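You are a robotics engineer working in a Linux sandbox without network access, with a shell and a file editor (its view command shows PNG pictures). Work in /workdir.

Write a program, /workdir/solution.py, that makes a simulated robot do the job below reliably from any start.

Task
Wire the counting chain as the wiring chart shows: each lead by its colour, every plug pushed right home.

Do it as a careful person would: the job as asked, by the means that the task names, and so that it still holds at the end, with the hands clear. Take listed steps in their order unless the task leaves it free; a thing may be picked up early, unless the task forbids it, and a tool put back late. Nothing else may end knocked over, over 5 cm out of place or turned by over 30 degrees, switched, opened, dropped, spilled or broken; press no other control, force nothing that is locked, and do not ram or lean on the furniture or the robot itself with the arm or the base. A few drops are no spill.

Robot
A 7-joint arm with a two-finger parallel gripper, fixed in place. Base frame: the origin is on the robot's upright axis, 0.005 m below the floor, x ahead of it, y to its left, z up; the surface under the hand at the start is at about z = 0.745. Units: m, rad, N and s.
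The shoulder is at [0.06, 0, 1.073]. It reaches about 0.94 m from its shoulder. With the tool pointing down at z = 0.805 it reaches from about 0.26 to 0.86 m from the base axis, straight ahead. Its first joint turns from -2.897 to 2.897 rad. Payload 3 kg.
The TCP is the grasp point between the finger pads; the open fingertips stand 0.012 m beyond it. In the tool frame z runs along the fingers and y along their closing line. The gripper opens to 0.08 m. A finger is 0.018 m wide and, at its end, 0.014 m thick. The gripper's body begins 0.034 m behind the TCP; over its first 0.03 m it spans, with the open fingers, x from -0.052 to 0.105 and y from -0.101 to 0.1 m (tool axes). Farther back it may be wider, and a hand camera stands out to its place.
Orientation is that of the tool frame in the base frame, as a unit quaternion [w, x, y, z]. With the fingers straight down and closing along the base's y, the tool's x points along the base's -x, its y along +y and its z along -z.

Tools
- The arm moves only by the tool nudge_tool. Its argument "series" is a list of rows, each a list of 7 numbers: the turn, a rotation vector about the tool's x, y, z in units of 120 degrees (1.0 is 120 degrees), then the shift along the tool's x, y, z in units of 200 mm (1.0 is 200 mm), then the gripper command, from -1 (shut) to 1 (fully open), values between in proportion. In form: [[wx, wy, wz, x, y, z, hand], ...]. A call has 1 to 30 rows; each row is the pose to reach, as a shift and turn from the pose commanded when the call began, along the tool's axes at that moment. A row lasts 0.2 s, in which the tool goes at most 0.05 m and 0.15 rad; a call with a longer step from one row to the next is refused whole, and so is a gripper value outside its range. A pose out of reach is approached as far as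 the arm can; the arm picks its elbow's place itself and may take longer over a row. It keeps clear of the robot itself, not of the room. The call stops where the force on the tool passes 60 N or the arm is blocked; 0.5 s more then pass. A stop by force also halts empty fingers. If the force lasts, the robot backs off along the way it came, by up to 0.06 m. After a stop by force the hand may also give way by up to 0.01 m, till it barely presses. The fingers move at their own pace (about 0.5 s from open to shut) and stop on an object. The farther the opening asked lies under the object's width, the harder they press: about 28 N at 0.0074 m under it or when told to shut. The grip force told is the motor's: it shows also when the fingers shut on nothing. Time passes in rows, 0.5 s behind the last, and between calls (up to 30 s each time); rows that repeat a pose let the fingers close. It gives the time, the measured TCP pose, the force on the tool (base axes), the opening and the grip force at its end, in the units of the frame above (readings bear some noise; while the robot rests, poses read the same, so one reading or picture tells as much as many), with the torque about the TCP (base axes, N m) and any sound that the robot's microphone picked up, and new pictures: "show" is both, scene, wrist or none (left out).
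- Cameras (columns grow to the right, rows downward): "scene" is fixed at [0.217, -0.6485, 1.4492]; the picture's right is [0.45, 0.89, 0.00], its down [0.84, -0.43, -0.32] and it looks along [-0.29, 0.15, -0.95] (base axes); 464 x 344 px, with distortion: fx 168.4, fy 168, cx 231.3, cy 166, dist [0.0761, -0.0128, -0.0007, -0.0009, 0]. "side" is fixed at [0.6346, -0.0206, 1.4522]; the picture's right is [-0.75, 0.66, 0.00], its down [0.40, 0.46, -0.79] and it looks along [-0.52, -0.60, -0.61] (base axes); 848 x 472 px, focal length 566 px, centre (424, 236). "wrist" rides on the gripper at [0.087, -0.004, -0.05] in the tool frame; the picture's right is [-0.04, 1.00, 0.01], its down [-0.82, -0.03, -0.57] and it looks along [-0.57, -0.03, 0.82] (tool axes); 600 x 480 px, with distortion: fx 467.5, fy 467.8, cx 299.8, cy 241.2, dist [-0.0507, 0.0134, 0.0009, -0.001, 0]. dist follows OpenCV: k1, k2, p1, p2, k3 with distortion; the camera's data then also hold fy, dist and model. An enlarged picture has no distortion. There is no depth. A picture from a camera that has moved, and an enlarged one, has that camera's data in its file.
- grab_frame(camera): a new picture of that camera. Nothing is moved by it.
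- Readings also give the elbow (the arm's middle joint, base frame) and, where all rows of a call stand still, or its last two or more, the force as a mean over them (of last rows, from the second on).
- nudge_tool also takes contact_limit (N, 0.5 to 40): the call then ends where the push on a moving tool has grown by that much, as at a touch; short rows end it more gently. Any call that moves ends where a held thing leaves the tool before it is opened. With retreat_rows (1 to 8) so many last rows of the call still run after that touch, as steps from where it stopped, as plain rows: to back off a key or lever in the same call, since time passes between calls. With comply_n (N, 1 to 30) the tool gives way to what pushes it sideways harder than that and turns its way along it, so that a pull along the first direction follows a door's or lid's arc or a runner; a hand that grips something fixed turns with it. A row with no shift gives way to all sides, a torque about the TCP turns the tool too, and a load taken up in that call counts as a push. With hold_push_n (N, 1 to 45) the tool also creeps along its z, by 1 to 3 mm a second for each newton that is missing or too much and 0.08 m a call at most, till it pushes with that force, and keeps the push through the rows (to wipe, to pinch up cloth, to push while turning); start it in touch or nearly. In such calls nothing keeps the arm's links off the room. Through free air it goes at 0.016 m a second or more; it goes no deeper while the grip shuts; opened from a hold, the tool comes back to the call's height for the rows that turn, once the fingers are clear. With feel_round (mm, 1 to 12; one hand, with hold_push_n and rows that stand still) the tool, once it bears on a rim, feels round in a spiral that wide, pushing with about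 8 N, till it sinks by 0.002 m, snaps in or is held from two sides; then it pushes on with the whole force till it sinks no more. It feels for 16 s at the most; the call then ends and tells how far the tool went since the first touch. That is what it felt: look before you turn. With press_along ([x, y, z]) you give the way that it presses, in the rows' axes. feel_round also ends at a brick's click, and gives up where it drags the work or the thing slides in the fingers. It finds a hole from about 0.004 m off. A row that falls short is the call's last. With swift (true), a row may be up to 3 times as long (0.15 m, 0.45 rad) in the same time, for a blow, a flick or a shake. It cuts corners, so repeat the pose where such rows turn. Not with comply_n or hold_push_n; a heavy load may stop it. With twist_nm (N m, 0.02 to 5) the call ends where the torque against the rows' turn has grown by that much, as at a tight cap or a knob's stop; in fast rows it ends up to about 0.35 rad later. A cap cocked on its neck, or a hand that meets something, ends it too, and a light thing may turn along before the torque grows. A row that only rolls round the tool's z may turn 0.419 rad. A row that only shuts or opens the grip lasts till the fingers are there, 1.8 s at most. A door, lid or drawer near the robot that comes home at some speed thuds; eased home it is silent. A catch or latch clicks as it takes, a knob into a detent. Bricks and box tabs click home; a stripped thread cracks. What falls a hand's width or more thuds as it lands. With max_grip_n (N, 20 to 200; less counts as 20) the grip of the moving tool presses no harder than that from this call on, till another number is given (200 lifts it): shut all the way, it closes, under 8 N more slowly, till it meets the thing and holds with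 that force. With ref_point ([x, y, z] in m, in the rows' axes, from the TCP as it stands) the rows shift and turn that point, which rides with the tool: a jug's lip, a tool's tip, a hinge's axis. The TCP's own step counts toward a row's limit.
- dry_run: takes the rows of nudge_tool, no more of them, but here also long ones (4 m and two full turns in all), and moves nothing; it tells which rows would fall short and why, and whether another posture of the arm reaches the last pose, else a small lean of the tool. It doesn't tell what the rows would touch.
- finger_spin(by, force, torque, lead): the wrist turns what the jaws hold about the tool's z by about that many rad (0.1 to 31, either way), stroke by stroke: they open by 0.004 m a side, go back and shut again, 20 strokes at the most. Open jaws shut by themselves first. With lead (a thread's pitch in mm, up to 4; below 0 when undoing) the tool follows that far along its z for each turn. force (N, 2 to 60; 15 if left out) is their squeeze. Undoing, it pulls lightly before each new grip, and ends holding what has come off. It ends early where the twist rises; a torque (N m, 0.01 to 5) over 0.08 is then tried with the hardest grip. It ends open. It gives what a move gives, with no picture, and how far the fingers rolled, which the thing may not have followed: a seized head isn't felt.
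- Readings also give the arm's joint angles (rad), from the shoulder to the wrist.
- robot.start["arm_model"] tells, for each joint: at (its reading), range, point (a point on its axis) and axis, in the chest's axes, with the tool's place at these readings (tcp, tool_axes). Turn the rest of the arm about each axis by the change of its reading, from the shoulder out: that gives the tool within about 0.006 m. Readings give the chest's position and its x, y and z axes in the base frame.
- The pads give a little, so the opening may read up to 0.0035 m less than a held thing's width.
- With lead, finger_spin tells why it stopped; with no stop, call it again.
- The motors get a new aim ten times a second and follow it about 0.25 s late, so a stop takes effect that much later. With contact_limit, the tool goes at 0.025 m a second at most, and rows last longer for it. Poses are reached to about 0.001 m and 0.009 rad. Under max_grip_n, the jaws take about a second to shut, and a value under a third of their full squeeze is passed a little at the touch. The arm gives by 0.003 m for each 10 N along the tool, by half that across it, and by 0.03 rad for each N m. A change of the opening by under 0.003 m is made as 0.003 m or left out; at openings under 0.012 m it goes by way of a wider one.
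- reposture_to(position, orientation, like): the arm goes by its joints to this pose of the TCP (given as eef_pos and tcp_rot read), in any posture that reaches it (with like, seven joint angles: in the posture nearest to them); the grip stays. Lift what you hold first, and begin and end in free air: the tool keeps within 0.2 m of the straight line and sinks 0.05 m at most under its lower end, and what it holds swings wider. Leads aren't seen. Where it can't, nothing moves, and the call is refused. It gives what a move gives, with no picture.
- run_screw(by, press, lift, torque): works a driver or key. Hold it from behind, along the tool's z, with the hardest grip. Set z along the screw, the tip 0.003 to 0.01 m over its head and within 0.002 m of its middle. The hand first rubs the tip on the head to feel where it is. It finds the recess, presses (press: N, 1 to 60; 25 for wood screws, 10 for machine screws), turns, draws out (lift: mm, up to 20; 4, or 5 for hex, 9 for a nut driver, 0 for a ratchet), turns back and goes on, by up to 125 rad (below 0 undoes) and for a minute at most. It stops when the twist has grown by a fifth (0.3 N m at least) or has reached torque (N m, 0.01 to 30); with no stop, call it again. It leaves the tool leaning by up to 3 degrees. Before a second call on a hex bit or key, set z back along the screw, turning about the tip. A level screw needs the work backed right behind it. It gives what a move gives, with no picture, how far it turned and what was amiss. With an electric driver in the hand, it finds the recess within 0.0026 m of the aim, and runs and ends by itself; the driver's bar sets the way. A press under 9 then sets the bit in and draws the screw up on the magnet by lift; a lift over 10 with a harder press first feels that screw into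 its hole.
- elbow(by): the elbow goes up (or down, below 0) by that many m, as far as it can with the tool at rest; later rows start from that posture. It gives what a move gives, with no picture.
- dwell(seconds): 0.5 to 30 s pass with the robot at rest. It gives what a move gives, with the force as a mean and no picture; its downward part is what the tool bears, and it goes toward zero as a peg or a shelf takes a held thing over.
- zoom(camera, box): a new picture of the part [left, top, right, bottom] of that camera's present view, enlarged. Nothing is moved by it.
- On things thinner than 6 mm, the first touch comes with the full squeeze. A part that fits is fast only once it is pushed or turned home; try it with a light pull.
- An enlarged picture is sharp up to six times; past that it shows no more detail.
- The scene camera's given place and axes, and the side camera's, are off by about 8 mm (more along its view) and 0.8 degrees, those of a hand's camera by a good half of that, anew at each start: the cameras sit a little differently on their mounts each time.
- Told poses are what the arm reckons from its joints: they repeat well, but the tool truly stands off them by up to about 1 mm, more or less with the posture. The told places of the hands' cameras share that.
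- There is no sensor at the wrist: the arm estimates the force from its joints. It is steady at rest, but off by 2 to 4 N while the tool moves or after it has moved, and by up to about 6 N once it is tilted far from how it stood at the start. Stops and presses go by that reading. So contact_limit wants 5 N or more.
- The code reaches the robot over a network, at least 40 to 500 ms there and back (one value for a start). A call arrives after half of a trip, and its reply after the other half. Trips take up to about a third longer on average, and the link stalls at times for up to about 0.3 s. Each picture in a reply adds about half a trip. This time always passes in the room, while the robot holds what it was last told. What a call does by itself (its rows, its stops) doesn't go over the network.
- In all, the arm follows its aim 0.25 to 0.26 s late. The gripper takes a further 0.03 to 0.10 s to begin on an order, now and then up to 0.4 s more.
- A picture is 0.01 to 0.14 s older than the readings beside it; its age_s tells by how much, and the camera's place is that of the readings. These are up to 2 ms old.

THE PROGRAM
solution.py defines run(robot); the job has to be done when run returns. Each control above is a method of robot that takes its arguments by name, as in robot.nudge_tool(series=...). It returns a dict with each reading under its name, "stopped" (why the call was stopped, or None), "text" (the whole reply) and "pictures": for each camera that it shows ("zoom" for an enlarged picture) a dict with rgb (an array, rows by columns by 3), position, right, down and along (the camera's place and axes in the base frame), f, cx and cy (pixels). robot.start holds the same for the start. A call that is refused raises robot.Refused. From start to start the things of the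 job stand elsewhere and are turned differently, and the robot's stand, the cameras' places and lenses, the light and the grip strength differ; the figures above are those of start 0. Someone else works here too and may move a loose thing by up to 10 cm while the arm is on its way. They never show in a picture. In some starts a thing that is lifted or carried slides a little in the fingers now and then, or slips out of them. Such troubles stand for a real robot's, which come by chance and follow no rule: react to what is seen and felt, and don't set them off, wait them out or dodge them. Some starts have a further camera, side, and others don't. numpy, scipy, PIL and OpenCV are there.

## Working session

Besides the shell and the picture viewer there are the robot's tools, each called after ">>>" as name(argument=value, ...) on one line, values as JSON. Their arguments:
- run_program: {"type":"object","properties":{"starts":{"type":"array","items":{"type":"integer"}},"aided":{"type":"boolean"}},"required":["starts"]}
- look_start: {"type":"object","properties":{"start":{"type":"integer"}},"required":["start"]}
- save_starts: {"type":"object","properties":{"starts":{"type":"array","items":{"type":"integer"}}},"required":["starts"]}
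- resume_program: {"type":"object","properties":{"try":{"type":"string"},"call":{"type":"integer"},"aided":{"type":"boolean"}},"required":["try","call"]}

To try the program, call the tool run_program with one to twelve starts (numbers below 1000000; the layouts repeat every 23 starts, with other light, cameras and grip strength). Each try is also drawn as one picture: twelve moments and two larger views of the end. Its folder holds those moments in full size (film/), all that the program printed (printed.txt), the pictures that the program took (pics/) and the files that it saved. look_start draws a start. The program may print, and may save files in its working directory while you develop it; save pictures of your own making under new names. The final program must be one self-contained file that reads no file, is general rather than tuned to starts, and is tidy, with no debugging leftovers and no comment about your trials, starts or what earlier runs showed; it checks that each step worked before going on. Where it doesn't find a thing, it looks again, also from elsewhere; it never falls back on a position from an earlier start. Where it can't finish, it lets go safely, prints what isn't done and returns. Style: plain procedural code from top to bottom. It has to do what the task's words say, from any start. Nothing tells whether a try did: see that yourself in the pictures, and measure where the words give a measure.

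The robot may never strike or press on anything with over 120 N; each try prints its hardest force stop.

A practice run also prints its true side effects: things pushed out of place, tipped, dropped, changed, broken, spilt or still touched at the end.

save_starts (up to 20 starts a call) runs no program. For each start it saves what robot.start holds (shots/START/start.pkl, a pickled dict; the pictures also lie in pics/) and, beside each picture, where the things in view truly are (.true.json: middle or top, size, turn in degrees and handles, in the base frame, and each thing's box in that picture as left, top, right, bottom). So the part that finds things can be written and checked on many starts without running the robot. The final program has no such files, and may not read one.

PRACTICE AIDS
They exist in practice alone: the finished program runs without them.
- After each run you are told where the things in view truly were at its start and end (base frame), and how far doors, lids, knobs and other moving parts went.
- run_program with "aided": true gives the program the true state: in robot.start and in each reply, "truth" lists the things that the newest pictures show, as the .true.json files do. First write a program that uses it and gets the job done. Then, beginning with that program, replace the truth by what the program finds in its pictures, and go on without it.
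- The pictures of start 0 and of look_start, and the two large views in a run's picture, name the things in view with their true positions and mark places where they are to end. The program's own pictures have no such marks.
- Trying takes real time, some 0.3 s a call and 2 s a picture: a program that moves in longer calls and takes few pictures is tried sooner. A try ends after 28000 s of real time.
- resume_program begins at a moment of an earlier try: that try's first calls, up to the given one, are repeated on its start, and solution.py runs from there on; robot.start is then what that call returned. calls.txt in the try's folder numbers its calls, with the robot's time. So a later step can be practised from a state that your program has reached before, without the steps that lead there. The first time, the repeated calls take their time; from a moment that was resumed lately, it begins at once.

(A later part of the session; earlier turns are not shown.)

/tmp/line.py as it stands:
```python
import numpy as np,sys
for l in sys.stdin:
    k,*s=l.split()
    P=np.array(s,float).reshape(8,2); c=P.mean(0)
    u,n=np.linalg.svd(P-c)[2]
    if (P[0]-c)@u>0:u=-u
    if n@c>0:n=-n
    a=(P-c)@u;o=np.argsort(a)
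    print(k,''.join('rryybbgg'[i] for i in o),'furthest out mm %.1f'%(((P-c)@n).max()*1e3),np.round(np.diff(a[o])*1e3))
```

>>> run_program(starts=[5012,5013,5014,5015,5016,5017,5018,5019,5020,5021,5022,5023])

```text
start 5012: the program ran to its end; ended at 962 s after 451 calls; force stops 0; side effects: none; picture: runs/037_start5012/film.png
truly, at the start (base frame, m): red lead middle [0.678, -0.083, 0.745]; red plug middle [0.775, 0.114, 0.748], turned -41.0 degrees; red plug middle [0.654, -0.29, 0.748], turned -163.0 degrees; yellow lead middle [0.733, 0.119, 0.744]; yellow plug middle [0.75, 0.34, 0.748], turned -28.0 degrees; yellow plug middle [0.764, -0.097, 0.748], turned -170.0 degrees; blue lead middle [0.423, 0.158, 0.744]; blue plug middle [0.526, 0.335, 0.748], turned -71.0 degrees; blue plug middle [0.433, -0.059, 0.748], turned -151.0 degrees; green lead middle [0.635, -0.031, 0.744]; green plug middle [0.605, 0.149, 0.748], turned -123.0 degrees; green plug middle [0.569, -0.235, 0.748], turned -169.0 degrees
truly, at the end (base frame, m): red lead middle [0.683, 0.293, 0.761]; red plug middle [0.798, 0.243, 0.786], turned 29.0 degrees; red plug middle [0.803, 0.34, 0.786], turned 150.0 degrees; yellow lead middle [0.684, 0.057, 0.764]; yellow plug middle [0.783, -0.046, 0.786], turned -20.0 degrees; yellow plug middle [0.794, 0.177, 0.786], turned 140.0 degrees; blue lead middle [0.675, -0.007, 0.763]; blue plug middle [0.79, 0.099, 0.786], turned 11.0 degrees; blue plug middle [0.779, -0.112, 0.786], turned -125.0 degrees; green lead middle [0.679, -0.076, 0.761]; green plug middle [0.774, -0.209, 0.786], turned 3.0 degrees; green plug middle [0.787, 0.033, 0.786], turned 158.0 degrees

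start 5013: the program ran to its end; ended at 889 s after 459 calls; force stops 0; side effects: none; picture: runs/037_start5013/film.png
truly, at the start (base frame, m): red lead middle [0.605, 0.013, 0.739]; red plug middle [0.591, 0.238, 0.743], turned -114.0 degrees; red plug middle [0.616, -0.212, 0.743], turned 10.0 degrees; yellow lead middle [0.633, 0.207, 0.739]; yellow plug middle [0.615, 0.429, 0.743], turned -20.0 degrees; yellow plug middle [0.644, -0.017, 0.743], turned 175.0 degrees; blue lead middle [0.5, 0.029, 0.739]; blue plug middle [0.514, 0.248, 0.743], turned -161.0 degrees; blue plug middle [0.537, -0.189, 0.743], turned 22.0 degrees; green lead middle [0.575, 0.189, 0.739]; green plug middle [0.556, 0.413, 0.743], turned -102.0 degrees; green plug middle [0.594, -0.035, 0.743], turned -8.0 degrees
truly, at the end (base frame, m): red lead middle [0.632, 0.393, 0.755]; red plug middle [0.753, 0.445, 0.781], turned -93.0 degrees; red plug middle [0.747, 0.348, 0.781], turned 159.0 degrees; yellow lead middle [0.63, 0.167, 0.756]; yellow plug middle [0.729, 0.059, 0.781], turned 40.0 degrees; yellow plug middle [0.743, 0.282, 0.781], turned 87.0 degrees; blue lead middle [0.623, 0.112, 0.755]; blue plug middle [0.725, -0.007, 0.781], turned 76.0 degrees; blue plug middle [0.738, 0.203, 0.781], turned -157.0 degrees; green lead middle [0.623, 0.019, 0.755]; green plug middle [0.734, 0.138, 0.781], turned 51.0 degrees; green plug middle [0.719, -0.104, 0.781], turned 169.0 degrees

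start 5014: the program ran to its end; ended at 1087 s after 490 calls; force stops 0; side effects: none; picture: runs/037_start5014/film.png
truly, at the start (base frame, m): red lead middle [0.114, -0.612, 0.748]; red plug middle [0.324, -0.61, 0.752], turned 136.0 degrees; red plug middle [-0.098, -0.619, 0.752], turned 115.0 degrees; yellow lead middle [0.219, -0.669, 0.748]; yellow plug middle [0.444, -0.653, 0.752], turned -94.0 degrees; yellow plug middle [-0.005, -0.686, 0.752], turned -115.0 degrees; blue lead middle [0.131, -0.441, 0.748]; blue plug middle [0.354, -0.459, 0.752], turned -102.0 degrees; blue plug middle [-0.092, -0.421, 0.752], turned -110.0 degrees; green lead middle [0.281, -0.563, 0.748]; green plug middle [0.503, -0.544, 0.752], turned 45.0 degrees; green plug middle [0.074, -0.634, 0.752], turned -157.0 degrees
truly, at the end (base frame, m): red lead middle [0.405, -0.572, 0.764]; red plug middle [0.367, -0.692, 0.79], turned 178.0 degrees; red plug middle [0.463, -0.685, 0.79], turned 83.0 degrees; yellow lead middle [0.176, -0.597, 0.767]; yellow plug middle [0.3, -0.696, 0.79], turned -38.0 degrees; yellow plug middle [0.077, -0.711, 0.79], turned 5.0 degrees; blue lead middle [0.104, -0.599, 0.766]; blue plug middle [0.222, -0.701, 0.79], turned -82.0 degrees; blue plug middle [0.011, -0.716, 0.79], turned 71.0 degrees; green lead middle [0.022, -0.612, 0.764]; green plug middle [0.156, -0.706, 0.79], turned -152.0 degrees; green plug middle [-0.086, -0.722, 0.79], turned 83.0 degrees

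start 5015: the program ran to its end; ended at 994 s after 514 calls; force stops 0; side effects: none; picture: runs/037_start5015/film.png
truly, at the start (base frame, m): red lead middle [0.571, -0.401, 0.746]; red plug middle [0.775, -0.308, 0.749], turned -105.0 degrees; red plug middle [0.387, -0.529, 0.749], turned 111.0 degrees; yellow lead middle [0.674, -0.342, 0.745]; yellow plug middle [0.831, -0.182, 0.749], turned -30.0 degrees; yellow plug middle [0.562, -0.531, 0.749], turned 89.0 degrees; blue lead middle [0.541, -0.22, 0.745]; blue plug middle [0.714, -0.079, 0.749], turned 98.0 degrees; blue plug middle [0.393, -0.386, 0.749], turned 136.0 degrees; green lead middle [0.576, -0.324, 0.745]; green plug middle [0.752, -0.19, 0.749], turned 101.0 degrees; green plug middle [0.399, -0.456, 0.749], turned -178.0 degrees
truly, at the end (base frame, m): red lead middle [0.725, -0.209, 0.763]; red plug middle [0.851, -0.249, 0.787], turned -134.0 degrees; red plug middle [0.784, -0.319, 0.787], turned 100.0 degrees; yellow lead middle [0.58, -0.376, 0.765]; yellow plug middle [0.738, -0.367, 0.787], turned -133.0 degrees; yellow plug middle [0.583, -0.528, 0.787], turned -134.0 degrees; blue lead middle [0.527, -0.429, 0.763]; blue plug middle [0.537, -0.576, 0.787], turned -75.0 degrees; blue plug middle [0.683, -0.424, 0.787], turned 111.0 degrees; green lead middle [0.48, -0.489, 0.764]; green plug middle [0.47, -0.646, 0.787], turned -97.0 degrees; green plug middle [0.637, -0.471, 0.787], turned 91.0 degrees

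start 5016: the program ran to its end; ended at 1279 s after 683 calls; force stops 0; side effects: none; picture: runs/037_start5016/film.png
truly, at the start (base frame, m): red lead middle [-0.044, -0.549, 0.745]; red plug middle [0.174, -0.558, 0.749], turned -112.0 degrees; red plug middle [-0.255, -0.609, 0.749], turned -93.0 degrees; yellow lead middle [0.064, -0.615, 0.745]; yellow plug middle [0.283, -0.617, 0.749], turned 106.0 degrees; yellow plug middle [-0.135, -0.675, 0.749], turned -74.0 degrees; blue lead middle [-0.053, -0.504, 0.745]; blue plug middle [0.171, -0.506, 0.749], turned -106.0 degrees; blue plug middle [-0.274, -0.502, 0.749], turned 123.0 degrees; green lead middle [0.212, -0.689, 0.745]; green plug middle [0.429, -0.649, 0.749], turned 138.0 degrees; green plug middle [-0.006, -0.653, 0.749], turned -106.0 degrees; sample vial middle [-0.653, -0.437, 0.986], turned 103.0 degrees
truly, at the end (base frame, m): red lead middle [0.305, -0.611, 0.764]; red plug middle [0.262, -0.725, 0.787], turned -19.0 degrees; red plug middle [0.359, -0.731, 0.787], turned 166.0 degrees; yellow lead middle [0.084, -0.606, 0.764]; yellow plug middle [-0.027, -0.704, 0.787], turned -101.0 degrees; yellow plug middle [0.197, -0.72, 0.787], turned 15.0 degrees; blue lead middle [0.02, -0.6, 0.766]; blue plug middle [-0.092, -0.699, 0.787], turned -129.0 degrees; blue plug middle [0.118, -0.714, 0.787], turned 22.0 degrees; green lead middle [-0.065, -0.599, 0.761]; green plug middle [-0.189, -0.692, 0.787], turned -27.0 degrees; green plug middle [0.052, -0.709, 0.787], turned 95.0 degrees

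start 5017: the program ran to its end; ended at 1206 s after 584 calls; force stops 0; side effects: none; picture: runs/037_start5017/film.png
truly, at the start (base frame, m): red lead middle [0.665, 0.011, 0.751]; red plug middle [0.706, 0.232, 0.756], turned 19.0 degrees; red plug middle [0.625, -0.211, 0.756], turned -171.0 degrees; yellow lead middle [0.623, 0.148, 0.752]; yellow plug middle [0.687, 0.319, 0.756], turned -68.0 degrees; yellow plug middle [0.721, -0.031, 0.756], turned -48.0 degrees; blue lead middle [0.523, 0.027, 0.752]; blue plug middle [0.458, 0.235, 0.756], turned 8.0 degrees; blue plug middle [0.487, -0.159, 0.756], turned 138.0 degrees; green lead middle [0.535, 0.137, 0.753]; green plug middle [0.535, 0.339, 0.756], turned -152.0 degrees; green plug middle [0.439, -0.058, 0.756], turned -56.0 degrees
truly, at the end (base frame, m): red lead middle [0.666, 0.352, 0.769]; red plug middle [0.789, 0.398, 0.794], turned -2.0 degrees; red plug middle [0.779, 0.301, 0.793], turned 143.0 degrees; yellow lead middle [0.655, 0.125, 0.771]; yellow plug middle [0.748, 0.013, 0.794], turned -51.0 degrees; yellow plug middle [0.772, 0.236, 0.794], turned 84.0 degrees; blue lead middle [0.643, 0.063, 0.769]; blue plug middle [0.763, 0.157, 0.794], turned 26.0 degrees; blue plug middle [0.741, -0.053, 0.793], turned -170.0 degrees; green lead middle [0.64, -0.021, 0.768]; green plug middle [0.731, -0.149, 0.794], turned 84.0 degrees; green plug middle [0.756, 0.091, 0.793], turned 127.0 degrees

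start 5018: the program ran to its end; ended at 1270 s after 696 calls; force stops 0; side effects: none; picture: runs/037_start5018/film.png
truly, at the start (base frame, m): red lead middle [0.61, 0.147, 0.743]; red plug middle [0.658, 0.359, 0.748], turned -141.0 degrees; red plug middle [0.616, -0.062, 0.748], turned -152.0 degrees; yellow lead middle [0.688, 0.311, 0.743]; yellow plug middle [0.704, 0.535, 0.748], turned 17.0 degrees; yellow plug middle [0.634, 0.097, 0.748], turned -36.0 degrees; blue lead middle [0.519, 0.17, 0.745]; blue plug middle [0.462, 0.386, 0.748], turned 15.0 degrees; blue plug middle [0.576, -0.046, 0.748], turned -154.0 degrees; green lead middle [0.512, 0.199, 0.746]; green plug middle [0.532, 0.416, 0.748], turned -161.0 degrees; green plug middle [0.515, -0.023, 0.748], turned 6.0 degrees
truly, at the end (base frame, m): red lead middle [0.599, 0.48, 0.762]; red plug middle [0.71, 0.546, 0.785], turned 50.0 degrees; red plug middle [0.717, 0.449, 0.785], turned -154.0 degrees; yellow lead middle [0.628, 0.26, 0.759]; yellow plug middle [0.723, 0.383, 0.785], turned 33.0 degrees; yellow plug middle [0.74, 0.16, 0.786], turned 154.0 degrees; blue lead middle [0.63, 0.182, 0.762]; blue plug middle [0.729, 0.305, 0.785], turned -84.0 degrees; blue plug middle [0.746, 0.094, 0.785], turned -153.0 degrees; green lead middle [0.644, 0.097, 0.764]; green plug middle [0.753, -0.002, 0.786], turned 52.0 degrees; green plug middle [0.734, 0.239, 0.786], turned -135.0 degrees

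start 5019: the program ran to its end; ended at 1326 s after 667 calls; force stops 0; side effects: none; picture: runs/037_start5019/film.png
truly, at the start (base frame, m): red lead middle [0.646, 0.248, 0.743]; red plug middle [0.677, 0.471, 0.747], turned -11.0 degrees; red plug middle [0.614, 0.025, 0.747], turned 177.0 degrees; yellow lead middle [0.69, 0.088, 0.744]; yellow plug middle [0.691, 0.311, 0.747], turned -86.0 degrees; yellow plug middle [0.737, -0.122, 0.747], turned -123.0 degrees; blue lead middle [0.55, 0.099, 0.743]; blue plug middle [0.449, 0.27, 0.747], turned -100.0 degrees; blue plug middle [0.543, -0.119, 0.747], turned -18.0 degrees; green lead middle [0.664, 0.072, 0.743]; green plug middle [0.713, 0.29, 0.747], turned 40.0 degrees; green plug middle [0.661, -0.147, 0.747], turned 176.0 degrees
truly, at the end (base frame, m): red lead middle [0.673, 0.371, 0.76]; red plug middle [0.788, 0.324, 0.785], turned -75.0 degrees; red plug middle [0.792, 0.421, 0.785], turned 106.0 degrees; yellow lead middle [0.674, 0.145, 0.759]; yellow plug middle [0.784, 0.258, 0.785], turned -57.0 degrees; yellow plug middle [0.774, 0.034, 0.785], turned 153.0 degrees; blue lead middle [0.668, 0.072, 0.762]; blue plug middle [0.77, -0.032, 0.785], turned -10.0 degrees; blue plug middle [0.781, 0.179, 0.785], turned -161.0 degrees; green lead middle [0.671, -0.002, 0.76]; green plug middle [0.777, 0.113, 0.785], turned -92.0 degrees; green plug middle [0.765, -0.129, 0.785], turned -127.0 degrees

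start 5020: the program ran to its end; ended at 970 s after 485 calls; force stops 0; side effects: none; picture: runs/037_start5020/film.png
truly, at the start (base frame, m): red lead middle [0.607, 0.163, 0.753]; red plug middle [0.599, 0.384, 0.756], turned -14.0 degrees; red plug middle [0.588, -0.059, 0.756], turned 131.0 degrees; yellow lead middle [0.7, 0.331, 0.752]; yellow plug middle [0.66, 0.547, 0.756], turned -56.0 degrees; yellow plug middle [0.709, 0.108, 0.756], turned -175.0 degrees; blue lead middle [0.578, 0.069, 0.755]; blue plug middle [0.509, 0.282, 0.756], turned -150.0 degrees; blue plug middle [0.647, -0.141, 0.756], turned -4.0 degrees; green lead middle [0.65, 0.267, 0.753]; green plug middle [0.753, 0.464, 0.756], turned -124.0 degrees; green plug middle [0.628, 0.056, 0.756], turned -73.0 degrees
truly, at the end (base frame, m): red lead middle [0.65, 0.383, 0.77]; red plug middle [0.763, 0.345, 0.794], turned 41.0 degrees; red plug middle [0.769, 0.442, 0.794], turned 158.0 degrees; yellow lead middle [0.647, 0.167, 0.767]; yellow plug middle [0.759, 0.279, 0.794], turned 50.0 degrees; yellow plug middle [0.746, 0.056, 0.794], turned -100.0 degrees; blue lead middle [0.639, 0.097, 0.77]; blue plug middle [0.754, 0.2, 0.794], turned 29.0 degrees; blue plug middle [0.742, -0.01, 0.794], turned 170.0 degrees; green lead middle [0.64, 0.02, 0.767]; green plug middle [0.736, -0.107, 0.794], turned 61.0 degrees; green plug middle [0.75, 0.134, 0.794], turned -156.0 degrees

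start 5021: the program ran to its end; ended at 1544 s after 793 calls; force stops 0; side effects: none; picture: runs/037_start5021/film.png
truly, at the start (base frame, m): red lead middle [0.631, 0.105, 0.748]; red plug middle [0.696, 0.302, 0.752], turned -51.0 degrees; red plug middle [0.686, -0.094, 0.752], turned 0.0 degrees; yellow lead middle [0.723, 0.214, 0.748]; yellow plug middle [0.688, 0.436, 0.752], turned 4.0 degrees; yellow plug middle [0.759, -0.008, 0.752], turned -5.0 degrees; blue lead middle [0.479, 0.054, 0.748]; blue plug middle [0.523, 0.264, 0.752], turned -35.0 degrees; blue plug middle [0.549, -0.145, 0.752], turned -152.0 degrees; green lead middle [0.565, 0.251, 0.748]; green plug middle [0.591, 0.475, 0.752], turned -158.0 degrees; green plug middle [0.54, 0.028, 0.752], turned -14.0 degrees; sample vial middle [0.559, -0.551, 0.989], turned -150.0 degrees
truly, at the end (base frame, m): red lead middle [0.625, 0.415, 0.765]; red plug middle [0.735, 0.485, 0.79], turned 28.0 degrees; red plug middle [0.742, 0.388, 0.79], turned -115.0 degrees; yellow lead middle [0.654, 0.197, 0.764]; yellow plug middle [0.764, 0.099, 0.79], turned -86.0 degrees; yellow plug middle [0.747, 0.322, 0.79], turned -86.0 degrees; blue lead middle [0.655, 0.13, 0.764]; blue plug middle [0.769, 0.033, 0.79], turned -9.0 degrees; blue plug middle [0.753, 0.244, 0.79], turned -160.0 degrees; green lead middle [0.666, 0.045, 0.768]; green plug middle [0.776, -0.063, 0.79], turned 16.0 degrees; green plug middle [0.758, 0.178, 0.79], turned -107.0 degrees

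start 5022: the program ran to its end; ended at 1032 s after 574 calls; force stops 0; side effects: none; picture: runs/037_start5022/film.png
truly, at the start (base frame, m): red lead middle [0.039, -0.66, 0.753]; red plug middle [0.259, -0.698, 0.756], turned 85.0 degrees; red plug middle [-0.17, -0.595, 0.756], turned -137.0 degrees; yellow lead middle [0.094, -0.657, 0.752]; yellow plug middle [0.312, -0.636, 0.756], turned -93.0 degrees; yellow plug middle [-0.127, -0.675, 0.756], turned 102.0 degrees; blue lead middle [0.061, -0.424, 0.752]; blue plug middle [0.266, -0.427, 0.756], turned 111.0 degrees; blue plug middle [-0.107, -0.498, 0.756], turned -55.0 degrees; green lead middle [0.182, -0.558, 0.752]; green plug middle [0.39, -0.504, 0.756], turned 123.0 degrees; green plug middle [-0.029, -0.51, 0.756], turned -131.0 degrees
truly, at the end (base frame, m): red lead middle [0.4, -0.62, 0.77]; red plug middle [0.447, -0.74, 0.794], turned -18.0 degrees; red plug middle [0.35, -0.733, 0.794], turned 20.0 degrees; yellow lead middle [0.19, -0.618, 0.771]; yellow plug middle [0.284, -0.728, 0.794], turned -3.0 degrees; yellow plug middle [0.061, -0.712, 0.794], turned -4.0 degrees; blue lead middle [0.101, -0.605, 0.771]; blue plug middle [-0.005, -0.707, 0.794], turned -103.0 degrees; blue plug middle [0.206, -0.722, 0.794], turned 62.0 degrees; green lead middle [0.018, -0.606, 0.768]; green plug middle [0.14, -0.717, 0.794], turned -89.0 degrees; green plug middle [-0.101, -0.7, 0.794], turned 42.0 degrees

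start 5023: the program ran to its end; ended at 1254 s after 689 calls; force stops 0; side effects: none; picture: runs/037_start5023/film.png
truly, at the start (base frame, m): red lead middle [0.583, 0.105, 0.745]; red plug middle [0.602, 0.324, 0.749], turned -30.0 degrees; red plug middle [0.606, -0.119, 0.749], turned -135.0 degrees; yellow lead middle [0.704, 0.147, 0.745]; yellow plug middle [0.63, 0.338, 0.749], turned -114.0 degrees; yellow plug middle [0.643, -0.056, 0.749], turned -34.0 degrees; blue lead middle [0.558, 0.26, 0.746]; blue plug middle [0.609, 0.477, 0.749], turned 169.0 degrees; blue plug middle [0.516, 0.041, 0.749], turned 20.0 degrees; green lead middle [0.568, 0.349, 0.745]; green plug middle [0.599, 0.571, 0.749], turned -135.0 degrees; green plug middle [0.556, 0.126, 0.749], turned -14.0 degrees; sample vial middle [0.449, -0.547, 0.986], turned -98.0 degrees
truly, at the end (base frame, m): red lead middle [0.621, 0.434, 0.762]; red plug middle [0.734, 0.498, 0.787], turned 14.0 degrees; red plug middle [0.737, 0.401, 0.787], turned -143.0 degrees; yellow lead middle [0.637, 0.223, 0.763]; yellow plug middle [0.747, 0.111, 0.787], turned 30.0 degrees; yellow plug middle [0.74, 0.335, 0.787], turned 148.0 degrees; blue lead middle [0.639, 0.143, 0.762]; blue plug middle [0.749, 0.046, 0.787], turned 56.0 degrees; blue plug middle [0.742, 0.256, 0.787], turned -113.0 degrees; green lead middle [0.647, 0.064, 0.764]; green plug middle [0.744, 0.19, 0.787], turned 56.0 degrees; green plug middle [0.752, -0.052, 0.787], turned -104.0 degrees
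```

```bash
cd /workdir && python3 /tmp/line.py <<'E'
5012 0.798 0.243 0.803 0.34 0.783 -0.046 0.794 0.177 0.79 0.099 0.779 -0.112 0.774 -0.209 0.787 0.033
5013 0.753 0.445 0.747 0.348 0.729 0.059 0.743 0.282 0.725 -0.007 0.738 0.203 0.734 0.138 0.719 -0.104
5014 0.367 -0.692 0.463 -0.685 0.3 -0.696 0.077 -0.711 0.222 -0.701 0.011 -0.716 0.156 -0.706 -0.086 -0.722
5015 0.851 -0.249 0.784 -0.319 0.738 -0.367 0.583 -0.528 0.537 -0.576 0.683 -0.424 0.47 -0.646 0.637 -0.471
5016 0.262 -0.725 0.359 -0.731 -0.027 -0.704 0.197 -0.72 -0.092 -0.699 0.118 -0.714 -0.189 -0.692 0.052 -0.709
5017 0.789 0.398 0.779 0.301 0.748 0.013 0.772 0.236 0.763 0.157 0.741 -0.053 0.731 -0.149 0.756 0.091
5018 0.71 0.546 0.717 0.449 0.723 0.383 0.74 0.16 0.729 0.305 0.746 0.094 0.753 -0.002 0.734 0.239
5019 0.788 0.324 0.792 0.421 0.784 0.258 0.774 0.034 0.77 -0.032 0.781 0.179 0.777 0.113 0.765 -0.129
5020 0.763 0.345 0.769 0.442 0.759 0.279 0.746 0.056 0.754 0.2 0.742 -0.01 0.736 -0.107 0.75 0.134
5021 0.735 0.485 0.742 0.388 0.764 0.099 0.747 0.322 0.769 0.033 0.753 0.244 0.776 -0.063 0.758 0.178
5022 0.447 -0.74 0.35 -0.733 0.284 -0.728 0.061 -0.712 -0.005 -0.707 0.206 -0.722 0.14 -0.717 -0.101 -0.7
5023 0.734 0.498 0.737 0.401 0.747 0.111 0.74 0.335 0.749 0.046 0.742 0.256 0.744 0.19 0.752 -0.052
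E
cat runs/037_start*/printed.txt | wc -c; md5sum solution.py runs/037_start5023/solution.py runs/036_start5001/solution.py
```

```text
5012 rrybgybg furthest out mm 0.4 [97. 66. 78. 66. 79. 66. 97.]
5013 rrybgybg furthest out mm 0.1 [97. 66. 79. 65. 79. 66. 97.]
5014 rrybgybg furthest out mm 0.4 [96. 67. 78. 66. 79. 66. 97.]
5015 rrybgybg furthest out mm 0.6 [97. 66. 79. 66. 79. 66. 97.]
5016 rrybgybg furthest out mm 0.4 [97. 65. 79. 66. 79. 65. 97.]
5017 rrybgybg furthest out mm 0.4 [98. 65. 80. 66. 78. 66. 97.]
5018 rrybgybg furthest out mm 0.5 [97. 66. 78. 66. 79. 66. 96.]
5019 rrybgybg furthest out mm 0.4 [97. 66. 79. 66. 79. 66. 97.]
5020 rrybgybg furthest out mm 0.4 [97. 66. 79. 66. 78. 66. 97.]
5021 rrybgybg furthest out mm 0.2 [97. 66. 78. 66. 79. 66. 96.]
5022 rrybgybg furthest out mm 0.5 [97. 66. 78. 66. 79. 66. 96.]
5023 rrybgybg furthest out mm 0.3 [97. 66. 79. 66. 79. 65. 98.]
0
4b466b2f4903b5576cacf824ca27fa76  solution.py
4b466b2f4903b5576cacf824ca27fa76  runs/037_start5023/solution.py
4b466b2f4903b5576cacf824ca27fa76  runs/036_start5001/solution.py
```

View /workdir/runs/037_start5021/film.png

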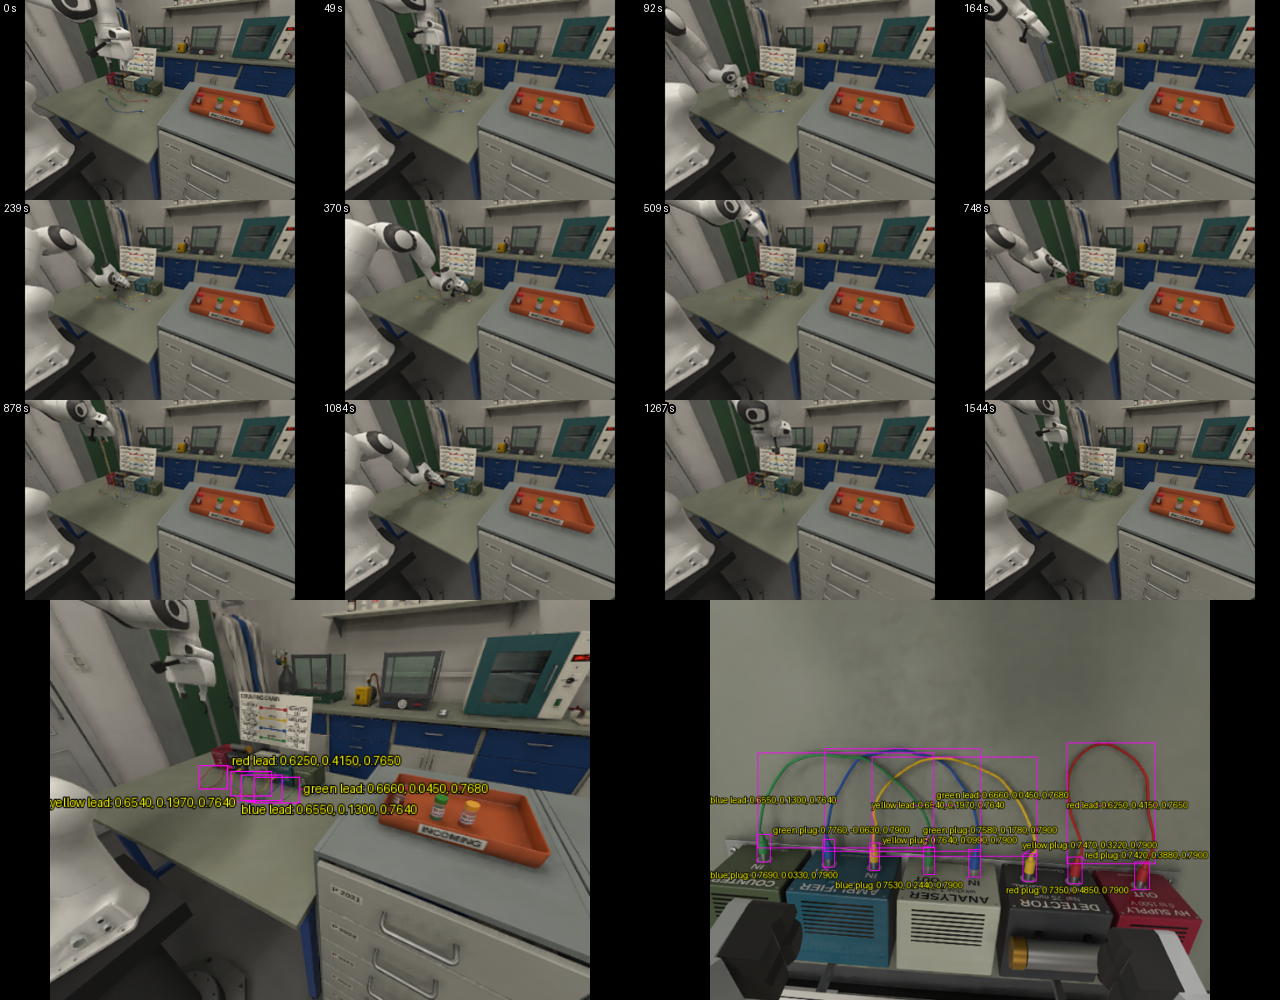

